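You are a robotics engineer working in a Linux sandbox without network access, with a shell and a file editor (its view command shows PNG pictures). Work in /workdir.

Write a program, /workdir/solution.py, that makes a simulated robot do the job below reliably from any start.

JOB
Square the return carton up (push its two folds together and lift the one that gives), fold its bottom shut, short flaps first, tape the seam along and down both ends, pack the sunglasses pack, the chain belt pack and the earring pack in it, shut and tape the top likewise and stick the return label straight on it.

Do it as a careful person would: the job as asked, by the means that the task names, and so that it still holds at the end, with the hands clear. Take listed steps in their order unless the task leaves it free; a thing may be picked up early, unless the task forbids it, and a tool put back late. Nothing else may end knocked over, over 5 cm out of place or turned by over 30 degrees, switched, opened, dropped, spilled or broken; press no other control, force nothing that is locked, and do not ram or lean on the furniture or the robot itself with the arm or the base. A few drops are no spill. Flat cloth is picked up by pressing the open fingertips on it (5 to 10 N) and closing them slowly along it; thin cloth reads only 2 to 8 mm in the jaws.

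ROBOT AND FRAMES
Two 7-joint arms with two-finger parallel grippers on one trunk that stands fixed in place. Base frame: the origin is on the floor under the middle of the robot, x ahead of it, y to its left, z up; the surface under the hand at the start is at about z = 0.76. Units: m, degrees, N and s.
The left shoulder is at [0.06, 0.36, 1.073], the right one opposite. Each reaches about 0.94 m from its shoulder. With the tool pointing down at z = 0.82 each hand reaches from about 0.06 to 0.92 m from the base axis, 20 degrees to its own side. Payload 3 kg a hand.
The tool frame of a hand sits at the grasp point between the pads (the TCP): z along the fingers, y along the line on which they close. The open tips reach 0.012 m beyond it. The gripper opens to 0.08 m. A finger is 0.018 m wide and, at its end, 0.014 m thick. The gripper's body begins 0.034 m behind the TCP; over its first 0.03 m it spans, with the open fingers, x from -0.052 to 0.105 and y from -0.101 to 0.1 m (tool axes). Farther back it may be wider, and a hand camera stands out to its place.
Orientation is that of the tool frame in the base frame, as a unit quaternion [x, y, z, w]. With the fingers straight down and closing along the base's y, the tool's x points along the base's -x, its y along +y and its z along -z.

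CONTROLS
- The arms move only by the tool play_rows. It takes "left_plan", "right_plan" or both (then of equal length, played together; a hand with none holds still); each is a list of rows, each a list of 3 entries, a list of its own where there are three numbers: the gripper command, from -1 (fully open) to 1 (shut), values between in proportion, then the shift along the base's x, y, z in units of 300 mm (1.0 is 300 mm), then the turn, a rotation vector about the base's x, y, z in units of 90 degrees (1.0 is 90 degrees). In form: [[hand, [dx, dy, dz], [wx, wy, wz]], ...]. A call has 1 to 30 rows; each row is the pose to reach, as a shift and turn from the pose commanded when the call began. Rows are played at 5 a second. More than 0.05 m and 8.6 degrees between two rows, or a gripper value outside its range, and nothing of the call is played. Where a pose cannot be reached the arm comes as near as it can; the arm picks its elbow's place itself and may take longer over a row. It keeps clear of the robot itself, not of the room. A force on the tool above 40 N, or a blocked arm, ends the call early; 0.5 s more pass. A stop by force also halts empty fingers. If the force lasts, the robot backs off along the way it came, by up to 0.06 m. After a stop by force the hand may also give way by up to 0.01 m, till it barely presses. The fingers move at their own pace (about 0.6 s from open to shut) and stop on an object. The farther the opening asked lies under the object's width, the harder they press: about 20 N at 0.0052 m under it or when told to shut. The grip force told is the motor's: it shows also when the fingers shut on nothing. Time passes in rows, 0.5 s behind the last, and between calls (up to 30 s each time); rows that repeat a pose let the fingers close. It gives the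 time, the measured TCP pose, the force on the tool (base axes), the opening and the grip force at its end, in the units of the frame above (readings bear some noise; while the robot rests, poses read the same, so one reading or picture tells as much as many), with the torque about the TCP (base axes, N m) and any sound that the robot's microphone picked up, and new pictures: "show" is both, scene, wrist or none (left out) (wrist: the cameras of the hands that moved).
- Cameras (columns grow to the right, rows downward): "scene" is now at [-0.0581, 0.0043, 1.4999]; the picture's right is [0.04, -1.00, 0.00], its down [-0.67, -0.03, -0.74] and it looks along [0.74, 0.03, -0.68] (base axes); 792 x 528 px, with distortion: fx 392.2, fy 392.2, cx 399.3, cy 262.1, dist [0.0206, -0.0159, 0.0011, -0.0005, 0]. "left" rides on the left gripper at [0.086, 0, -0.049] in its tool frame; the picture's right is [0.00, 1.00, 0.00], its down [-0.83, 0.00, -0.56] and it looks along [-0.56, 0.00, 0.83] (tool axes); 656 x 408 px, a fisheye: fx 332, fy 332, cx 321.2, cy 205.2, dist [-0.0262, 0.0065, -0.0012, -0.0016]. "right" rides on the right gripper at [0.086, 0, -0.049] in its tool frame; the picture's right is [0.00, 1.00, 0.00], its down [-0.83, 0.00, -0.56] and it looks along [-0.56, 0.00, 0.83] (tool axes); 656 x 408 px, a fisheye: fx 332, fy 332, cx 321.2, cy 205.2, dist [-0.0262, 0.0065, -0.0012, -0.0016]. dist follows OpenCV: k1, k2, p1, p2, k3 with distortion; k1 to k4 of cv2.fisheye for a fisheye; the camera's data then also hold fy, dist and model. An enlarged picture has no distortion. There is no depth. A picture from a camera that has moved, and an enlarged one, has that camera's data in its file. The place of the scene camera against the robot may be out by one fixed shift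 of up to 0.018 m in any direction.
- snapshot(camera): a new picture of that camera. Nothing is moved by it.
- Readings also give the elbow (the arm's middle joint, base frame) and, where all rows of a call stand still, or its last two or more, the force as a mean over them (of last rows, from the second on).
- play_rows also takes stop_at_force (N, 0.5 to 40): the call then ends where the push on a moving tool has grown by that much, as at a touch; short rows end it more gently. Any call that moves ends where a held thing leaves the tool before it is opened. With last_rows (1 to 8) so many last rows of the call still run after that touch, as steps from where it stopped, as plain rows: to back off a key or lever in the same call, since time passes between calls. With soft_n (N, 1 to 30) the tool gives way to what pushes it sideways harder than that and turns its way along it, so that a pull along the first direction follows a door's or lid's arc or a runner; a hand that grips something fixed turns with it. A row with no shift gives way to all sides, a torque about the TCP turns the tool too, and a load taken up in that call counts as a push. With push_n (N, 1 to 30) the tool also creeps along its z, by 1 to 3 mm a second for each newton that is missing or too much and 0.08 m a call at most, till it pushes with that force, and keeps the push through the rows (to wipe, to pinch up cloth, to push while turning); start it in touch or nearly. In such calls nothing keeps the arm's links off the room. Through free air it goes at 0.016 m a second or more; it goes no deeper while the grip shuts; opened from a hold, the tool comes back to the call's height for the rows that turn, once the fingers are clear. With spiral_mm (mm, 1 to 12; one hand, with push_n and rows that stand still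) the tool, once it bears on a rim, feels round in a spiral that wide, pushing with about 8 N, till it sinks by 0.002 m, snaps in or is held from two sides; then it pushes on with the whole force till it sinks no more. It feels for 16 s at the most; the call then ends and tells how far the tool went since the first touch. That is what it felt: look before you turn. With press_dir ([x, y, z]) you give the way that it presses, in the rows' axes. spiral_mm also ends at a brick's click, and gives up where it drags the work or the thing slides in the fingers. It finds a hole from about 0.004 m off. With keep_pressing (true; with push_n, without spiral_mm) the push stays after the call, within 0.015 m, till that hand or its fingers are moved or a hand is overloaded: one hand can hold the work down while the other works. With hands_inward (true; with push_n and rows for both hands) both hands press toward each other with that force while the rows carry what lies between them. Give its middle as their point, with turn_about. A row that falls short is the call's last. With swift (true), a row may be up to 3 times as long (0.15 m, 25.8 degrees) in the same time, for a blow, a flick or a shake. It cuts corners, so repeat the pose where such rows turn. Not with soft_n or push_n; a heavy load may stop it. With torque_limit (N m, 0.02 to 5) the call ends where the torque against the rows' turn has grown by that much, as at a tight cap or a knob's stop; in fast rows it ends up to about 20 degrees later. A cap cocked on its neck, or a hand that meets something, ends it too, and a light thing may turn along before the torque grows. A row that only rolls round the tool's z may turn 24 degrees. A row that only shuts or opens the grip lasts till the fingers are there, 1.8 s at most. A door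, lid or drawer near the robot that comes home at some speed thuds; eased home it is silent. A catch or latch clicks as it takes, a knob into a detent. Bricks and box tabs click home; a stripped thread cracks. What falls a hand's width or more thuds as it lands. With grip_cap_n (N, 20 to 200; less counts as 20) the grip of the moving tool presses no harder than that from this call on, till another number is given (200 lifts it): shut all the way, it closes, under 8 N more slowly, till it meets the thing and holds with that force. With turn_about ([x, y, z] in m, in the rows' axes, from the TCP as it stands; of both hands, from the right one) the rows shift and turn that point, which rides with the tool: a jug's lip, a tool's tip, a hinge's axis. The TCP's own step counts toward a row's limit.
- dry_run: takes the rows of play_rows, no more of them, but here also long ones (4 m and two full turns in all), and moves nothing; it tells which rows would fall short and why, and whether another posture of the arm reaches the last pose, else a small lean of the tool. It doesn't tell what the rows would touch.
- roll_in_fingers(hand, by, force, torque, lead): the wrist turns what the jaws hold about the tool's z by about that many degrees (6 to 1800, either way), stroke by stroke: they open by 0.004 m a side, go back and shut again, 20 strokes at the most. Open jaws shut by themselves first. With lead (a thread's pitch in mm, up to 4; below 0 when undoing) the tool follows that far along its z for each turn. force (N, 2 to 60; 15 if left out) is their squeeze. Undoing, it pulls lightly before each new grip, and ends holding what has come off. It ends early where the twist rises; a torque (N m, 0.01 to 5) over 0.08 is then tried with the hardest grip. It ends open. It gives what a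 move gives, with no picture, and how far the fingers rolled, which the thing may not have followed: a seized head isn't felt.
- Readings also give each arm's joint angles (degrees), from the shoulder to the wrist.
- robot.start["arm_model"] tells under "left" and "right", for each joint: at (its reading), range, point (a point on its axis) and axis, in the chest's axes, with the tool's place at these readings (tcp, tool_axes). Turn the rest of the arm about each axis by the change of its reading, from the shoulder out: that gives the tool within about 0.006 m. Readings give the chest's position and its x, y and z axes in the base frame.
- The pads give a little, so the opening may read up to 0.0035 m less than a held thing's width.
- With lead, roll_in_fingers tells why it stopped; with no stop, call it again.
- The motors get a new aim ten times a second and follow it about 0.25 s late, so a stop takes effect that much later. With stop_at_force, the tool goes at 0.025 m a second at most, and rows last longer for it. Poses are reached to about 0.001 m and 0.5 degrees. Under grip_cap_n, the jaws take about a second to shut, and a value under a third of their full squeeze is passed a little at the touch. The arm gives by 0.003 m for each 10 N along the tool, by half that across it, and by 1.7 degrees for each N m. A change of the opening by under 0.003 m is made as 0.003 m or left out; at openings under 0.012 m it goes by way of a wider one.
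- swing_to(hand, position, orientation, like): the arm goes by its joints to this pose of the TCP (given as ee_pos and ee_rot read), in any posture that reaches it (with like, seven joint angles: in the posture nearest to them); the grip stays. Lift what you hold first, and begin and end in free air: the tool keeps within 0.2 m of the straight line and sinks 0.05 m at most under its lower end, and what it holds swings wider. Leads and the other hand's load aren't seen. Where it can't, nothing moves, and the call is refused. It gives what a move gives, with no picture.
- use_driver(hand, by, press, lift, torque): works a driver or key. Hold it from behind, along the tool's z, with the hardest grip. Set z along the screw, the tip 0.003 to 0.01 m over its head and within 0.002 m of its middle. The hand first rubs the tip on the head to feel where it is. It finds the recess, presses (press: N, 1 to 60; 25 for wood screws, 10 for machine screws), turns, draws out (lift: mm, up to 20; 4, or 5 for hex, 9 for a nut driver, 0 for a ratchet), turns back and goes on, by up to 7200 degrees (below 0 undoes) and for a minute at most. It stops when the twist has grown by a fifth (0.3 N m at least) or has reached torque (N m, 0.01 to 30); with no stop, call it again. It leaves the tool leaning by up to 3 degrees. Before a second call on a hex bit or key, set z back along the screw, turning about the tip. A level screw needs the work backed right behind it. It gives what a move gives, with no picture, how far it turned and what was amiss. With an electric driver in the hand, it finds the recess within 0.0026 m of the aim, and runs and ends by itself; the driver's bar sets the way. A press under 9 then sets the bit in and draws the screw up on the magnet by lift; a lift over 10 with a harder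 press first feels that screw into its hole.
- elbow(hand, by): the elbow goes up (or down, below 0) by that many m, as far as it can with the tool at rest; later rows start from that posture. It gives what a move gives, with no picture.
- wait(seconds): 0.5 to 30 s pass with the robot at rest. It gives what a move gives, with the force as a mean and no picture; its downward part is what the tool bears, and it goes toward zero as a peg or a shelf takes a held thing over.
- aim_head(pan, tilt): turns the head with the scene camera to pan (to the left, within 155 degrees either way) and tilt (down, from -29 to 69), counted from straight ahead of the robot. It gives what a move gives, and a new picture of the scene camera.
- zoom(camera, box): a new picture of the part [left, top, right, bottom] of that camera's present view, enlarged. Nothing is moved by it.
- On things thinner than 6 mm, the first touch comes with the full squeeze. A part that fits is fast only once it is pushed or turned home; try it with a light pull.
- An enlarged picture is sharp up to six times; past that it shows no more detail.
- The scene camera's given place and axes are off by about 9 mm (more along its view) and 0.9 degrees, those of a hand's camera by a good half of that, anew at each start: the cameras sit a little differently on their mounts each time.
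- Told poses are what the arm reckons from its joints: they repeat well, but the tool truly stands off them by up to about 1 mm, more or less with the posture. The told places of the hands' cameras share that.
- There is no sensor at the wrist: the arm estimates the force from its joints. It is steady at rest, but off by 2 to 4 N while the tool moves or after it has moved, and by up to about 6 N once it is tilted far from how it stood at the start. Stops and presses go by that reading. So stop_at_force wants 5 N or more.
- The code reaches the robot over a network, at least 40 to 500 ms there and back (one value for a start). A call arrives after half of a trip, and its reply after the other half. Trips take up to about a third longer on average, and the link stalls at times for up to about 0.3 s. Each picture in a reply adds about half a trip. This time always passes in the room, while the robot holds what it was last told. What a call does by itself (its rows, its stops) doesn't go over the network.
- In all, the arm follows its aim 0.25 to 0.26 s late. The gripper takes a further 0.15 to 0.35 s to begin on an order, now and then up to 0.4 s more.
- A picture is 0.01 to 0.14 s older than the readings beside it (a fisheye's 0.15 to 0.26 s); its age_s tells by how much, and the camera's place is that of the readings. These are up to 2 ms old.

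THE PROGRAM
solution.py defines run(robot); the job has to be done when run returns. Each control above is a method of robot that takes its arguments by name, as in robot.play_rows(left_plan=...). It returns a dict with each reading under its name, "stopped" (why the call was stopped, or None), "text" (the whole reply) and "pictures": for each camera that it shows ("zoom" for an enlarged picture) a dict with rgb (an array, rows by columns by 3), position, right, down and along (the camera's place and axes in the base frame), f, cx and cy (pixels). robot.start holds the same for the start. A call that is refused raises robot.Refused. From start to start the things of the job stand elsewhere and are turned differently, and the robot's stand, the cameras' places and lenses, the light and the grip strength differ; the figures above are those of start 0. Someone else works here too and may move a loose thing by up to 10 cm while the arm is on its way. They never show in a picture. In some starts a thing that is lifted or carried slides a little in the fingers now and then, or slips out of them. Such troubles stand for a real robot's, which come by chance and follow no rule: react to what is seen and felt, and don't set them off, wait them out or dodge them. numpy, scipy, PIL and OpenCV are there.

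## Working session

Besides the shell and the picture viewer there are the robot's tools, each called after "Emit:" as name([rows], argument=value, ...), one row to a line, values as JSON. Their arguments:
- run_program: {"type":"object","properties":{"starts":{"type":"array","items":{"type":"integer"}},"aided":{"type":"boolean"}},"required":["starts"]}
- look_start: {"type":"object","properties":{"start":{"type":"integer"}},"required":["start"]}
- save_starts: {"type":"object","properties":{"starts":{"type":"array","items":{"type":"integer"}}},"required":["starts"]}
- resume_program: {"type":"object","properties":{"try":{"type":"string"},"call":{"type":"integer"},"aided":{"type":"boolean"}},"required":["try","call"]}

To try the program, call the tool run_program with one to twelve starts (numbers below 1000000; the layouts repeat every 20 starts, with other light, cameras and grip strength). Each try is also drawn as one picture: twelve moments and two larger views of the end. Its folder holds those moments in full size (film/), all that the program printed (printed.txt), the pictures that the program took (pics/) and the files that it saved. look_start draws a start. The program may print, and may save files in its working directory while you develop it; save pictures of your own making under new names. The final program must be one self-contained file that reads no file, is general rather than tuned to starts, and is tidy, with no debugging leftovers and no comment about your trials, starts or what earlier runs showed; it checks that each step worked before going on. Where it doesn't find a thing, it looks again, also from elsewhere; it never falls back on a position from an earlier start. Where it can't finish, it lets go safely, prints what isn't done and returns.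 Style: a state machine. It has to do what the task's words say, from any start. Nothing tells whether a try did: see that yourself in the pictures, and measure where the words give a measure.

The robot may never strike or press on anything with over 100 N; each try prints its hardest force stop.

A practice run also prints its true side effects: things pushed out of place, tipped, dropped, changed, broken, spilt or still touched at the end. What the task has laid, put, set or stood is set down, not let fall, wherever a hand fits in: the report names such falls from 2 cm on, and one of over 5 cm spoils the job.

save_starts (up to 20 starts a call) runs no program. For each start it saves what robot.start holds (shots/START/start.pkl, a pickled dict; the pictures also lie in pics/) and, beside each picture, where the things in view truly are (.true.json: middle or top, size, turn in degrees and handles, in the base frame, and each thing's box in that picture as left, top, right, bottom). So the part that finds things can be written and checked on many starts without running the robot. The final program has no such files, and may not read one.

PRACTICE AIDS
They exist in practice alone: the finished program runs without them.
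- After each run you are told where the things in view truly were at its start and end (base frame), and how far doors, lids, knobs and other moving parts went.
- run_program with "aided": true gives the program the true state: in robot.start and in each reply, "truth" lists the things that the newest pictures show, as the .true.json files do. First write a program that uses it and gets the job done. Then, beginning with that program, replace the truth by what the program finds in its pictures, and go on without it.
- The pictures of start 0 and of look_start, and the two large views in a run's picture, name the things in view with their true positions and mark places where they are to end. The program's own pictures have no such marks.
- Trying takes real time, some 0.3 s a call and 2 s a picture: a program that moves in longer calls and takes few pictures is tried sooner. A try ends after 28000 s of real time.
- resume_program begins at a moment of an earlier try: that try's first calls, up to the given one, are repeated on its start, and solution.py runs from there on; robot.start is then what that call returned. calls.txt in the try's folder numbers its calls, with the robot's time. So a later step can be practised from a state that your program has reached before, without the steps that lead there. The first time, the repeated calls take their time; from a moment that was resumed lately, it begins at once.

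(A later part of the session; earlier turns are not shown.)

```bash
cd /workdir && ls src dev && wc -l src/* dev/*.py && cat dev/mk.sh && cat src/a_geom.py src/b_chain.py
```

```text
dev:
base.py
cal.pkl
cam.py
chain.py
dbg.py
devrun.py
e1.py
e10.py
e11.py
e12.py
e13.py
e14.py
e15.py
e2.py
e3.py
e4.py
e5.py
e6.py
e7.py
e8.py
e9.py
ex.py
fake.py
kin.py
last.sh
lib0.py
log.sh
mk.sh
mont.py
part.py
per.py
replay.py
study1.py
study10.py
study11.py
study12.py
study13.py
study14.py
study15.py
study16.py
study17.py
study18.py
study19.py
study2.py
study20.py
study21.py
study3.py
study4.py
study5.py
study6.py
study7.py
study8.py
study9.py
sub.py
truth.py
truth_eyes.py

src:
a_geom.py
b_chain.py
c_arms.py
d_ways.py
e_view.py
f_shapes.py
h_job.py
   128 src/a_geom.py
    90 src/b_chain.py
   205 src/c_arms.py
   201 src/d_ways.py
   220 src/e_view.py
    45 src/f_shapes.py
   419 src/h_job.py
   124 dev/base.py
    34 dev/cam.py
    62 dev/chain.py
    49 dev/dbg.py
    92 dev/devrun.py
    33 dev/e1.py
    25 dev/e10.py
    32 dev/e11.py
    45 dev/e12.py
    28 dev/e13.py
    19 dev/e14.py
    20 dev/e15.py
    47 dev/e2.py
    47 dev/e3.py
    47 dev/e4.py
    57 dev/e5.py
    19 dev/e6.py
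    27 dev/e7.py
    30 dev/e8.py
    34 dev/e9.py
    21 dev/ex.py
    80 dev/fake.py
    52 dev/kin.py
    19 dev/lib0.py
    14 dev/mont.py
    18 dev/part.py
    20 dev/per.py
    26 dev/replay.py
    48 dev/study1.py
    21 dev/study10.py
    38 dev/study11.py
    19 dev/study12.py
    17 dev/study13.py
    20 dev/study14.py
    29 dev/study15.py
    25 dev/study16.py
    11 dev/study17.py
    17 dev/study18.py
    11 dev/study19.py
    14 dev/study2.py
    16 dev/study20.py
     9 dev/study21.py
    40 dev/study3.py
    50 dev/study4.py
    46 dev/study5.py
    11 dev/study6.py
     6 dev/study7.py
    11 dev/study8.py
    13 dev/study9.py
     9 dev/sub.py
     6 dev/truth.py
    56 dev/truth_eyes.py
  2972 total
#!/bin/bash
# mk.sh RESUME_PKL STOP [START] [extra.py]
cd /workdir
{ cat src/a_geom.py src/b_chain.py src/c_arms.py src/d_ways.py dev/truth_eyes.py src/h_job.py dev/devrun.py
echo "RESUME='$1'; STOP='$2'; START='$3'"; [ -n "$4" ] && cat $4; } > solution.py
python3 -m py_compile solution.py
import copy
import itertools
import math

import cv2
import numpy as np
from scipy.optimize import least_squares, minimize
from scipy.spatial.transform import Rotation as Rot

X, Y, Z = np.eye(3)
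SIDES = ("left", "right")
TABLE = 0.76


def sin(degrees):
    return math.sin(math.radians(degrees))


def cos(degrees):
    return math.cos(math.radians(degrees))


def unit(v):
    return np.asarray(v, float) / np.linalg.norm(v)


def heading(degrees):
    return np.array([cos(degrees), sin(degrees), 0.0])


def azimuth(v):
    return math.degrees(math.atan2(v[1], v[0]))


def wrap(degrees, period=360.0):
    return (degrees + period / 2) % period - period / 2


def turn(axis, degrees):
    return Rot.from_rotvec(unit(axis) * math.radians(degrees)).as_matrix()


def axes(z, x):
    """The rotation whose z axis is z and whose x axis lies as near to x as it can."""
    z = unit(z)
    x = unit(np.asarray(x, float) - z * np.dot(x, z))
    return np.stack([x, np.cross(z, x), z], 1)


class Trouble(Exception):
    """A step did not work out."""


class Pose:
    """A place and an orientation; for a hand also the opening of its jaws (None: as they are)."""

    def __init__(self, p, R=None, jaws=None):
        self.p = np.array(p, float)
        self.R = np.eye(3) if R is None else np.array(R, float)
        self.jaws = jaws

    def __mul__(self, other):
        if isinstance(other, Pose):
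            return Pose(self.p + self.R @ other.p, self.R @ other.R, other.jaws)
        return self.p + np.asarray(other, float) @ self.R.T

    def inv(self):
        return Pose(-self.R.T @ self.p, self.R.T)

    def shifted(self, d):
        return Pose(self.p + np.asarray(d, float), self.R, self.jaws)

    def back(self, length):
        return self.shifted(-length * self.R[:, 2])

    def turned(self, axis, degrees, about=None):
        T = turn(axis, degrees)
        centre = self.p if about is None else np.asarray(about, float)
        return Pose(centre + T @ (self.p - centre), T @ self.R, self.jaws)

    def reversed(self):
        return self.turned(self.R[:, 2], 180)

    def opened(self, jaws):
        return Pose(self.p, self.R, jaws)

    def gap(self, other):
        return (float(np.linalg.norm(other.p - self.p)),
                math.degrees(Rot.from_matrix(other.R @ self.R.T).magnitude()))

    def toward(self, other, s):
        w = Rot.from_matrix(other.R @ self.R.T).as_rotvec()
        jaws = other.jaws if None in (self.jaws, other.jaws) else self.jaws + s * (other.jaws - self.jaws)
        return Pose(self.p + s * (other.p - self.p), Rot.from_rotvec(s * w).as_matrix() @ self.R, jaws)

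    @property
    def yaw(self):
        return azimuth(self.R[:, 0])


def placed(x, y, yaw, z=TABLE):
    return Pose([x, y, z], turn(Z, yaw))


def tip(point, z, x, jaws=None):
    """The tool pose that has the ends of the fingers at the point."""
    return Pose(point, axes(z, x), jaws).back(0.012)


def refine(poses, step, spin):
    """The same way, with poses put in between so that none is too far from the one before."""
    way = [poses[0]]
    for goal in poses[1:]:
        start = way[-1]
        length, angle = start.gap(goal)
        n = max(1, math.ceil(max(length / step, angle / spin) - 1e-6))
        way += [start.toward(goal, (k + 1) / n) for k in range(n)]
    return way


def distance(points, blocks):
    """From points to the nearest block. A block is a pose under its middle, and its half length, half width and height."""
    found = []
    for pose, size in blocks:
        local = pose.inv() * points
        outside = np.concatenate([np.abs(local[..., :2]), local[..., 2:]], -1) - size
        found.append(np.linalg.norm(np.maximum(outside, 0), axis=-1) + np.minimum(outside.max(-1), 0))
    return np.min(found, 0)


class Chain:
    """Kinematics of one arm, for many postures at once."""

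    HAND = np.array([[0, 0, -0.21], [0, 0, -0.14], [0, 0.07, -0.07], [0, -0.07, -0.07], [0, 0, -0.07], [0.096, 0, -0.069],
                     [0, 0.02, -0.01], [0, -0.02, -0.01]])
    RADII = np.array([70, 70, 65, 65, 65, 60, 55, 50, 55, 50, 48, 40, 40, 45, 25, 20, 20]) / 1000

    def __init__(self, model, chest):
        self.q0 = np.radians(model["at"])
        self.limits = np.radians(model["range"])
        self.points = np.array(model["point"]) + chest
        self.axes = np.array([unit(a) for a in model["axis"]])
        self.tcp = np.array(model["tcp"]) + chest
        self.tool = Rot.from_matrix(np.array(model["tool_axes"]).T).as_matrix()
        self.skews = [np.cross(np.eye(3), a) for a in self.axes]
        self.shoulder = self.points[0]

    def forward(self, q):
        R, t = np.tile(np.eye(3), (len(q), 1, 1)), np.zeros((len(q), 3))
        points, ways = [], []
        for i, K in enumerate(self.skews):
            points.append(R @ self.points[i] + t)
            ways.append(R @ self.axes[i])
            d = (q[:, i] - self.q0[i])[:, None, None]
            R = R @ (np.eye(3) + np.sin(d) * K + (1 - np.cos(d)) * (K @ K))
            t = points[-1] - R @ self.points[i]
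        return R @ self.tcp + t, R @ self.tool, np.stack(points, 1), np.stack(ways, 1)

    def pose(self, posture):
        p, R = self.forward(posture[None])[:2]
        return Pose(p[0], R[0])

    def solve(self, q, pose, rounds):
        """The postures nearest to q that reach the pose, and by how much each misses it."""
        middle, half = self.limits.mean(1), np.ptp(self.limits, axis=1) / 2
        for left in range(rounds, -1, -1):
            p, R, points, ways = self.forward(q)
            e = np.c_[pose.p - p, 0.3 * Rot.from_matrix(pose.R @ R.transpose(0, 2, 1)).as_rotvec()]
            if not left:
                return q, np.linalg.norm(e, axis=1)
            Jt = np.concatenate([np.cross(ways, p[:, None] - points), 0.3 * ways], 2)
            J = Jt.transpose(0, 2, 1)
            ease = -0.05 * ((q - middle) / half) ** 9 * (left > 2)
            e = e - (J @ ease[..., None])[..., 0]
            dq = ease + (Jt @ np.linalg.solve(J @ Jt + 1e-4 * np.eye(6), e[..., None]))[..., 0]
            dq *= np.minimum(1, 0.35 / (np.abs(dq).max(1, keepdims=True) + 1e-9))
            q = np.clip(q + dq, *self.limits.T)

    def balls(self, q):
        """Centres of the balls that stand for the arm: base, shoulder, upper arm, elbow, forearm, wrist, hand."""
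        p, R, at, ways = self.forward(q)
        forearm = ways[:, 4] * np.sign(self.axes[4] @ (self.points[4] - self.points[3]))
        arm = [at[:, 0] - 0.14 * Z, at[:, 0], (at[:, 0] + at[:, 2]) / 2, at[:, 2], at[:, 3],
               at[:, 4] - 0.28 * forearm, at[:, 4] - 0.15 * forearm, at[:, 4] + 0.05 * ways[:, 5], at[:, 4]]
        return np.concatenate([np.stack(arm, 1), p[:, None] + self.HAND @ R.transpose(0, 2, 1)], 1)

    def room(self, a, b, these=slice(None), those=slice(None)):
        d = np.linalg.norm(a[..., these, None, :] - b[..., None, those, :], axis=-1)
        return (d - self.RADII[these, None] - self.RADII[those]).min((-1, -2))

    def comfort(self, q):
        """How far postures are from joint limits, singularities, the arm itself and the table, in degrees."""
        balls, degrees = self.balls(q), np.degrees(q)
        trunk = np.linalg.norm(balls[:, 4:, :2] - [-0.05, 0], axis=2) - self.RADII[4:] - 0.13
        return np.stack([np.degrees(np.minimum(q - self.limits[:, 0], self.limits[:, 1] - q)).min(1),
                         degrees[:, 5] - 8, degrees[:, 3] - 32,
                         500 * self.room(balls, balls, slice(7, None), slice(0, 3)),
                         1000 * (balls[:, 3:10, 2] - self.RADII[3:10] - TABLE - 0.05).min(1), 500 * trunk.min(1)], 1)

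    def seeds(self, pose):
        aim = math.radians(azimuth(pose.back(0.2).p - self.shoulder))
        shoulders = [(0, 0.2, 0), (0, -0.5, 0)] + [(s * a, b, -s * a) for s in (1, -1)
                                                   for a, b in ((0.8, 0.5), (1.2, 1.0), (1.0, -0.7))]
        return np.array([[aim + a, b, c, 2.1, e, 1.2, g] for a, b, c in shoulders
                         for e in (-1.6, 0, 1.6) for g in (-2.8, -0.8, 1.2)])

    def follow(self, q, poses):
        """Leads postures along a way; gives those that get through, as (way, posture, joint), and their comfort."""
        track, worst = [], np.full((len(q), 6), 60.0)
        for k, pose in enumerate(refine(poses, 0.12, 25)):
            q, miss = self.solve(q, pose, 4 if k else 22)
            good = miss < 0.004
            q, worst, track = q[good], worst[good], [t[good] for t in track]
            if not len(q):
                break
            track.append(q)
            worst = np.minimum(worst, self.comfort(q))
        return np.array(track), worst
```

```bash
cd /workdir && cat src/c_arms.py src/d_ways.py
```

```text
class Arms:
    """Moves the hands: along given ways by rows, and from one way to the next by planned swings."""

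    PARKED = np.radians([-10, -25, 0, 115, 0, 90, 0])

    def __init__(self, robot):
        self.robot, self.last = robot, robot.start
        chest = np.array(robot.start["chest position"])
        self.chains = {h: Chain(robot.start["arm_model"][h], chest) for h in SIDES}
        self.aim = {h: self.pose(h).opened(min(0.08, self.opening(h))) for h in SIDES}
        self.load = {h: [] for h in SIDES}
        self.blocks = {}
        self.heard = []

    def pose(self, h):
        return Pose(self.last[h + "_ee_pos"], Rot.from_quat(self.last[h + "_ee_rot"]).as_matrix())

    def joints(self, h):
        return np.radians(self.last[h + "_joint angles"])

    def force(self, h):
        return np.array(self.last[h + "_ft_force"], float)

    def opening(self, h):
        return self.last[h + "_opening"]

    def call(self, control, **arguments):
        self.last = {**self.last, "stopped": None, **getattr(self.robot, control)(**arguments)}
        self.heard += [line[6:].strip() for line in self.last["text"].splitlines() if line.startswith("heard:")]
        return self.last

    def settle(self, *hands):
        for h in hands:
            self.aim[h] = self.pose(h).opened(self.aim[h].jaws)

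    def move(self, left=None, right=None, step=0.045, spin=8.0, hold=0, feel=False, **options):
        """Leads one hand or both through poses. With feel, a stop is told (False) and is no trouble."""
        ways = {h: w if isinstance(w, list) else [w] for h, w in zip(SIDES, (left, right)) if w is not None}
        rows = {h: [self.aim[h]] for h in ways}
        for leg in range(max(map(len, ways.values()))):
            goals = {h: w[min(leg, len(w) - 1)] for h, w in ways.items()}
            count = max(len(refine([rows[h][-1], goals[h]], step, spin)) - 1 for h in ways)
            for h, goal in goals.items():
                start = rows[h][-1]
                goal = goal.opened(start.jaws) if goal.jaws is None else goal
                rows[h] += [start.toward(goal, (k + 1) / count) for k in range(count)]
        rows = {h: r[1:] + r[-1:] * hold for h, r in rows.items()}
        total = len(next(iter(rows.values())))
        calls = math.ceil(total / 30)
        for c in range(calls):
            part = {h: r[c * total // calls:(c + 1) * total // calls] for h, r in rows.items()}
            self.call("play_rows", **{h + "_plan": [self.row(h, q) for q in r] for h, r in part.items()}, **options)
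            self.aim.update({h: r[-1] for h, r in part.items()})
            short = [h for h in ways if np.any(np.array(self.aim[h].gap(self.pose(h))) > (0.018, 6))]
            if self.last["stopped"] or short:
                self.settle(*ways)
                if feel and self.last["stopped"]:
                    return False
                raise Trouble(self.last["stopped"] or f"the {short[0]} hand fell short")
        return True

    def row(self, h, q):
        w = Rot.from_matrix(q.R @ self.aim[h].R.T).as_rotvec() / (math.pi / 2)
        return [float(np.clip(1 - q.jaws / 0.04, -1, 1)), ((q.p - self.aim[h].p) / 0.3).tolist(), w.tolist()]

    def grip(self, hold=0, **jaws):
        self.move(**{h: self.aim[h].opened(j) for h, j in jaws.items()}, hold=hold)

    def postures(self, h, ways):
        """The best few ways to do one of the given ways: (comfort, index of the way, postures along it)."""
        chain, found = self.chains[h], []
        for index, way in enumerate(ways):
            track, worst = chain.follow(np.r_[[self.joints(h)], chain.seeds(way[0])], way)
            if len(worst):
                ease = worst.min(1)
                if "flaps" in self.blocks:
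                    links = chain.balls(track.reshape(-1, 7))[:, 4:10].reshape(len(track), -1, 6, 3)
                    ease = np.minimum(ease, 10 + 1000 * (distance(links, [self.blocks["flaps"]]) - chain.RADII[4:10]).min((0, 2)))
                rank = np.minimum(ease, 30) + 0.1 * ease - 1.5 * np.abs(track[0] - self.joints(h)).sum(1)
                found += [(rank[k], ease[k], index, track[:, k]) for k in np.argsort(-rank)[:8]]
        return sorted(found, key=lambda f: -f[0])[:12]

    def plan(self, **ways):
        """Postures for one hand or both, each given a list of ways to choose from; gives their comfort too."""
        chain, options = self.chains["left"], {}
        for h in SIDES:
            found = self.postures(h, ways[h]) if h in ways else [(99, 99, None, self.joints(h)[None])]
            options[h] = [(*f, self.chains[h].balls(f[3][np.linspace(0, len(f[3]) - 1, 8).round().astype(int)]))
                          for f in found]
        best = (-math.inf, -math.inf, None)
        for left, right in itertools.product(*options.values()):
            room = 500 * chain.room(left[4], right[4], slice(2, None), slice(2, None)).min() - 5
            rank = min(left[0], right[0], room) + 0.05 * (left[0] + right[0])
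            if rank > best[0]:
                choice = {h: (f[2], f[3][0]) for h, f in zip(SIDES, (left, right)) if h in ways}
                best = (rank, min(left[1], right[1], room), choice)
        return best[1:]

    def bring(self, **ways):
        """Takes the hands to where their ways begin, and tells for each which of its ways it is to go."""
        _, choice = self.plan(**ways)
        if choice is None:
            raise Trouble("a pose is out of reach")
        chosen = {h: ways[h][index] for h, (index, _) in choice.items()}
        jaws = {h: w[0].jaws for h, w in chosen.items() if w[0].jaws not in (None, self.aim[h].jaws)}
        self.go(**{h: posture for h, (_, posture) in choice.items()})
        self.move(**{h: w[0] for h, w in chosen.items()}, hold=2 if jaws else 0)
        return chosen

    def park(self, *hands):
        self.go(**{h: self.PARKED for h in hands})

    def go(self, **postures):
        """Swings the arms to these postures, first the one whose way is free."""
        while postures:
            routes = {h: self.route(h, q) for h, q in postures.items()}
            free = {h: routes[h][0] + min(0, self.apart(h, q[None])[0] - 0.05) for h, q in postures.items()}
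            h = max(free, key=free.get)
            other = SIDES[h == "left"]
            if free[h] < -0.015 and other in postures and np.abs(self.joints(other) - self.PARKED).max() > 0.1:
                h, routes[other] = other, self.route(other, self.PARKED)
            else:
                del postures[h]
            for q in routes[h][1]:
                self.swing(h, q)

    def apart(self, h, q):
        """The room between one arm in these postures and the other as it stands."""
        chain, other = self.chains[h], SIDES[h == "left"]
        return chain.room(chain.balls(q), self.chains[other].balls(self.joints(other)[None]), slice(2, None))

    def clearance(self, h, q):
        chain = self.chains[h]
        balls, radii = chain.balls(q), chain.RADII
        room = np.minimum(self.apart(h, q) - 0.04, chain.comfort(q)[:, [3, 5]].min(1) / 500 + 0.03)
        p, R = chain.forward(q)[:2]
        for point, radius in self.load[h]:
            balls, radii = np.concatenate([balls, (p + R @ point)[:, None]], 1), np.r_[radii, radius]
        return np.minimum(room, (distance(balls[:, 3:], self.blocks.values()) - radii[3:]).min(1))

    def route(self, h, posture):
        """Postures to swing through so that nothing is touched, and by how much that is missed (0: not at all)."""
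        chain, start = self.chains[h], self.joints(h)

        def raised(q, lift):
            pose = chain.pose(q)
            inward = unit((chain.shoulder - pose.p) * (X + Y)) * lift * 0.4
            outward = np.linalg.norm((chain.shoulder - pose.p)[:2]) < 0.5
            return [chain.solve(q[None], pose.shifted(Z * lift + (0 if outward else inward)), 10)[0][0]] if lift else []

        def miss(stops):
            q = np.concatenate([np.linspace(a, b, 12) for a, b in zip([start, *stops], [*stops, posture])])
            room, places = self.clearance(h, q), chain.forward(q)[0]
            ends = [room[k] + 0.15 * np.linalg.norm(places - places[k], axis=1) for k in (0, -1)]
            lack = np.minimum(0.0, room - np.minimum(0.04, np.minimum(*ends)) + 0.008)
            return lack.min() + lack.mean()

        def bridged(lift):
            a, b = (raised(q, lift)[0] for q in (start, posture))
            ends = chain.pose(a).p, chain.pose(b).p
            between = [chain.solve(q[None], Pose(p, chain.pose(q).R), 8)[0][0]
                       for q, p in zip(np.linspace(a, b, 4)[1:3], np.linspace(*ends, 4)[1:3])]
            return [a, *between, b]

        lifts = (0, 0), (0, 0.1), (0.1, 0), (0.1, 0.1), (0.2, 0.2), (0.3, 0.3)
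        stops = max([*([*raised(start, first), *raised(posture, last)] for first, last in lifts), bridged(0.1), bridged(0.2)],
                    key=lambda s: miss(s) - 0.001 * len(s))
        best, chance = miss(stops), np.random.default_rng(0)
        if best < -0.004:
            stops = np.array(max(bridged(0.1), bridged(0.2), key=miss))
            best = miss(stops)
            for size in np.tile([0.08, 0.2, 0.4], 150):
                step = chance.normal(0, size, (4, 7)) * (chance.random((4, 1)) < 0.5) * (chance.random(7) < 0.5)
                trial = np.clip(stops + step, *(chain.limits + [0.1, -0.1]).T)
                if miss(trial) > best + 0.0005:
                    best, stops = miss(trial), trial
                if best > -0.002:
                    break
        return best, [*stops, posture]

    def swing(self, h, posture, splits=2):
        chain, start = self.chains[h], self.joints(h)
        p, R = chain.forward(np.linspace(start, posture, 9))[:2]
        if np.abs(posture - start).max() < 0.02:
            return
        bent = np.linalg.norm(p - np.linspace(p[0], p[-1], 9), axis=1).max() > 0.17
        if not splits or not (bent or p[:, 2].min() < min(p[0, 2], p[-1, 2]) - 0.04):
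            try:
                self.call("swing_to", hand=h, position=p[-1].tolist(), like=np.degrees(posture).tolist(),
                          orientation=Rot.from_matrix(R[-1]).as_quat().tolist())
            except self.robot.Refused:
                if not splits:
                    if self.apart(h, np.linspace(start, posture, 9)).min() < 0.02:
                        raise Trouble("the arms are in each other's way") from None
                    self.move(**{h: [Pose(*pose) for pose in zip(p[2::2], R[2::2])]}, step=0.03)
                    return
            else:
                self.settle(h)
                if self.last["stopped"]:
                    raise Trouble(self.last["stopped"])
                return
        self.swing(h, (start + posture) / 2, splits - 1)
        self.swing(h, posture, splits - 1)


# The carton's frame: origin on the table under its middle, x along the seam to the left, y toward the robot.
LENGTH, WIDTH, WALL, CARD, FLAP, SLOT = 0.22, 0.16, 0.101, 0.0035, 0.0815, 0.0022
OUTS = X, -X, Y, -Y
RIM = {"bottom": 0.182, "top": 0.103}
FINGER, PAD, REACH = 0.00875, 0.014, 0.775
HAND_HULL = np.array([*itertools.product((-0.019, 0.019), np.linspace(-0.102, 0.102, 11), (-0.034, -0.075, -0.115)),
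                      *itertools.product((-FINGER, FINGER), (-0.055, 0.055), (0.012, -0.015)),
                      *itertools.product((-0.052, 0.11), (-0.015, 0.015), (-0.05, -0.08))])
FLAT_HULL = np.array([[x, y, 0.005] for x in np.linspace(-0.19, 0.19, 9) for y in np.linspace(-0.131, 0.131, 7)])
PACKS = {"sunglasses": (0.15, 0.055, 0.04), "chain belt": (0.095, 0.056, 0.036), "earring": (0.075, 0.052, 0.028)}
LABEL, FEEDER = (0.114, 0.076), 0.075

# The tape gun's frame: x from the handle to the roller, z up as it lies.
GUN_HEIGHT, ROLLER, ROLLER_RADIUS = 0.029, np.array([0.14, -0.051, 0]), 0.0125
GUN_GRIP = Pose([-0.047, -0.0175, -0.002], axes([sin(28), 0, -cos(28)], X))
GUN_BLOCKS = (((0.031, 0.008), (0.053, 0.053, 0.058)), ((-0.09, -0.0175), (0.065, 0.012, 0.046)),
              ((0.11, -0.035), (0.04, 0.03, 0.058)))
GUN_BALLS = (([0.031, 0.008, 0], 0.06), (ROLLER, 0.035), ([-0.135, -0.0175, 0], 0.025))


class Flap:
    """One of the four upper flaps. Its angle counts from upright, and grows as it is folded in."""

    def __init__(self, out, rim):
        self.out, self.along = np.asarray(out, float), np.cross(Z, out)
        self.long = abs(out[1]) > 0.5
        self.span = LENGTH if self.long else WIDTH
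        self.hinge = self.out * ((WIDTH if self.long else LENGTH) + CARD) / 2 + Z * (rim - CARD * (not self.long))

    def radial(self, angle):
        return Z * cos(angle) - self.out * sin(angle)

    def normal(self, angle):
        return self.out * cos(angle) + Z * sin(angle)

    def at(self, angle, radius, depth=CARD / 2):
        return self.hinge + radius * self.radial(angle) + depth * self.normal(angle)


def touch(point, normal, z, x, jaws):
    """The hand with the foremost edge or corner of its finger ends on a point of a face."""
    R = axes(z, x)
    lead = np.sign(np.round(-np.asarray(normal) @ R, 3))
    return tip(point - R @ (lead * [FINGER, jaws / 2 + PAD, 0]), z, x, jaws)


def leaning(out, lean):
    return -out * sin(lean) - Z * cos(lean)


def both_rolls(way):
    return [way, [pose.reversed() for pose in way]]


def diamond(opening):
    """The length of the diagonal between the folds, and its angles with the short and the long wall."""
    length = math.sqrt(LENGTH ** 2 + WIDTH ** 2 + 2 * LENGTH * WIDTH * cos(opening))
    long = math.degrees(math.asin(WIDTH * sin(opening) / length))
    return length, opening - long, long


def on_fold(side, opening, tilt, jaws, squeeze):
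    """A hand on its fold of the opening carton. Frame: x from the left fold to the right one, z to the upper walls."""
    length, *angles = diamond(opening)
    upper, lower = angles if side == "left" else angles[::-1]
    z, y = np.array([sin(tilt), -cos(tilt)]), np.array([cos(tilt), sin(tilt)])
    up, down = np.array([-sin(upper), cos(upper)]), np.array([-sin(lower), -cos(lower)])
    if tilt >= 90 - lower:
        outer = np.linalg.solve([down, up], [CARD, CARD - jaws * (up @ y)])
    else:
        past = CARD * down + 0.002 * z
        outer = np.linalg.solve([y, up], [CARD * (down @ y), CARD - jaws * (up @ y)])
        outer = past if tilt < 45 or (outer - past) @ z < 0 else outer
    a, b = outer + y * jaws / 2
    s = 1 if side == "left" else -1
    return tip([s * (a + squeeze - length / 2), 0, b], [s * z[0], 0, z[1]], -Y, jaws)


def pitched(pose, degrees):
    """The hand tilted about its closing line, on the corner of its fingers that then leads."""
    corner = math.copysign(FINGER, degrees)
    return pose.turned(pose.R[:, 1], -degrees, pose * [corner, 0, 0.012]).shifted(-pose.R[:, 0] * corner * bool(degrees))


def squaring_way(side, flat, stand, pitch=0):
    """From the folds of the flat carton up into the air, and round so that its bottom flaps point up."""
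    s = 1 if side == "left" else -1
    tilt, height = (12, 0.0035) if side == "left" else (16, 0.009)
    across = s * X * cos(tilt) + Z * sin(tilt)
    beside = flat * tip(Z * height - s * X * 0.202 + 0.04 * across, leaning(-s * X, tilt), -Y, 0.08)
    pushed = beside.shifted(s * flat.R[:, 0] * 0.018)
    way = [beside.shifted(Z * 0.09), beside.shifted(Z * 0.02), beside, pushed, pushed.shifted(Z * 0.025 * (s < 0))]
    for opening, tilts, jaws, height, nose, roll, squeeze, share in (
            (20, (20, 22), 0.08, 0.04, 5, 0, 0.003, 0), (30, (28, 26), 0.06, 0.06, 3, 0, 0.002, 0),
            (45, (38, 32), 0.04, 0.1, 0, 0, 0.002, 0.1), (60, (50, 42), 0.025, 0.14, 0, 0, 0.001, 0.4),
            (62, (70, 60), 0.025, 0.18, 0, 0, 0.001, 0.8), (66, (90, 90), 0.025, 0.23, 0, 0, 0.001, 1),
            (68, (90, 90), 0.025, 0.23, 0, 45, 0.001, 1), (70, (90, 90), 0.025, 0.22, 0, 90, 0.001, 1)):
        frame = flat.toward(stand, share) * Pose(Z * height, turn(Y, -nose) @ turn(X, -roll))
        way.append(frame * on_fold(side, opening, tilts[s < 0], jaws, squeeze))
    return [pitched(pose, pitch) for pose in way[:-3]] + way[-3:]


def standing_fold(side, stand, opening, height):
    return stand * Pose(Z * height, turn(X, -90)) * on_fold(side, opening, 90, 0.025, 0.001)


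def prefold_way(flap, start, camera):
    """Shut fingers bend a short flap far in, so that it stays low, and leave."""
    def on(angle):
        tilt = max(42, 8 - angle)
        radius = 0.044 + PAD * (1 if angle + tilt < 90 else -1)
        return touch(flap.at(angle, radius) + 0.025 * camera, flap.normal(angle), leaning(flap.out, tilt), camera, 0)

    near = on(start).shifted(flap.out * 0.035)
    out = on(65).shifted(Z * 0.02)
    return [near.shifted(flap.out * 0.03 + Z * 0.05), near, *map(on, np.linspace(start, 127, 14)), on(110), on(90),
            on(75), out, out.back(0.09)]


def spread_way(flap, most, lean, camera):
    """Open fingers reach in behind an upright flap and bend it outward."""
    def on(angle):
        return touch(flap.at(angle, 0.06, -CARD / 2), -flap.normal(angle), leaning(flap.out, lean), camera * flap.out, 0.06)

    inside = on(0).shifted(-flap.out * (0.012 + 0.022 * sin(lean)))
    arc = [on(a) for a in np.linspace(-max(lean, 10), -most, 7)]
    return [inside.shifted(Z * 0.07 + flap.out * 0.05), inside.shifted(Z * 0.05), inside, *arc, *arc[-2:1:-1], arc[2].shifted(Z * 0.09)]


def holder(rim, side, angle, lift=0.0):
    """Open fingers on the ends of both short flaps, close by one long flap."""
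    point = Flap(X, rim).at(angle, FLAP - 0.002)
    return tip(side * 0.05 + Z * (point[2] + lift), -Z, side, min(0.08, 2 * point[0] + 0.007))


def pinch(flap, end, angle, jaws, inset=0.018):
    """The hand at one end of a long flap, with the flap between its pads."""
    radial = flap.radial(angle)
    return Pose(flap.at(angle, 0.069, 0) + end * (LENGTH / 2 - inset),
                axes(-end * cos(10) - radial * sin(10), radial), jaws)


def straddle(rim, angle, lift=0.0, lean=52):
    """The left fingers on both long flaps, near the left end."""
    point = Flap(Y, rim).at(angle, 0.068)
    return touch(X * 0.07 + Z * (point[2] + lift), Z, leaning(X, lean), -X, min(0.08, 2 * point[1]))


def end_grip(out, roll, pitch, height, gap, jaws):
    """The finger ends on an end wall, rolled about a level axle at this height. They grip up to a pitch of 15 degrees."""
    point = out * (LENGTH / 2 + CARD + gap) + Z * math.copysign(FINGER, pitch)
    return Pose(Z * height, turn(X, roll)) * touch(point, out, leaning(out, 90 - pitch), -Z, jaws)


def taping(top, x, up, lean):
    """The tape gun with its roller's axle at x, up over the carton's top, and its handle leaning to the left."""
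    return Pose(X * x + Z * (top + up), axes(Y, leaning(X, lean))) * Pose(-ROLLER)


def pack_grips(size):
    """Hands on a pack (frame: under its middle, x along it), leaning so that the camera is high."""
    return [Pose(Z * (size[2] - 0.003), turn(X, tilt) @ axes(leaning(-roll * X, 15), roll * X), 0.08)
            for tilt in (0, 8, -8) for roll in (1, -1)]


def on_pack(size, yaw, lean):
    """The finger ends pressed on a pack's top, as far apart as they fit on it."""
    spread = min((size[0] - 0.026) / (abs(sin(yaw)) + 1e-6), (size[1] - 0.022) / (abs(cos(yaw)) + 1e-6), 0.08)
    return touch(Z * (size[2] - 0.0045), Z, leaning(heading(yaw), lean), heading(yaw), spread - PAD)


def laying(hand, slot, camera):
    """The hand above the open carton and in it, at its left end (slot 1), its right end or its middle."""
    tilt = 25 * slot if slot else -10 * (hand == "left")
    put = Pose([0.06 * slot, 0, 0.056 if slot else 0.046], turn(Y, -tilt) @ axes(leaning(-camera * Y, 15), camera * Y))
    return [put.shifted(Z * 0.2), put]


def on_tab(x, up, camera, jaws=0.0):
    """The hand on the label's free end (frame: the flat label, x from that end to the other), one finger above it."""
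    return tip(X * x + Z * up, leaning(-X, 40), camera * Y, jaws)


def peeling(camera):
    """Round the end that stands over the feeder, and up till the label is off."""
    return [on_tab(-0.08, 0.07, camera, 0.04), on_tab(-0.06, -0.002, camera, 0.04), on_tab(-0.032, -0.002, camera, 0.04),
            on_tab(-0.032, 0.016, camera, 0.04), on_tab(-0.02, 0.046, camera), on_tab(-0.004, 0.076, camera), on_tab(0, 0.16, camera)]


def sticking(camera):
    """The label comes down on its far end and is rolled flat from there."""
    return [on_tab(x, up, camera) for x, up in ((-0.001, 0.13), (-0.001, 0.085), (-0.001, 0.074), (-0.023, 0.043), (-0.032, 0.018))]


def smoothing():
    """The backs of the finger ends, leaning so far that they slide, hold the label's far end and then rub it down."""
    stations = ((0.13, 0.06, 0.022), (0.047, 0.02, 0.022), (0.047, -0.003, 0.022), (-0.05, -0.003, 0.022), (-0.05, 0.004, 0.046),
                (-0.05, -0.003, 0.046), (0.05, -0.003, 0.046), (0.05, 0.004, 0), (0.05, -0.003, 0), (-0.05, -0.003, 0), (-0.04, 0.06, 0))
    return [touch(X * x + Z * up, Z, leaning(X, 52), -X, jaws) for x, up, jaws in stations]
```

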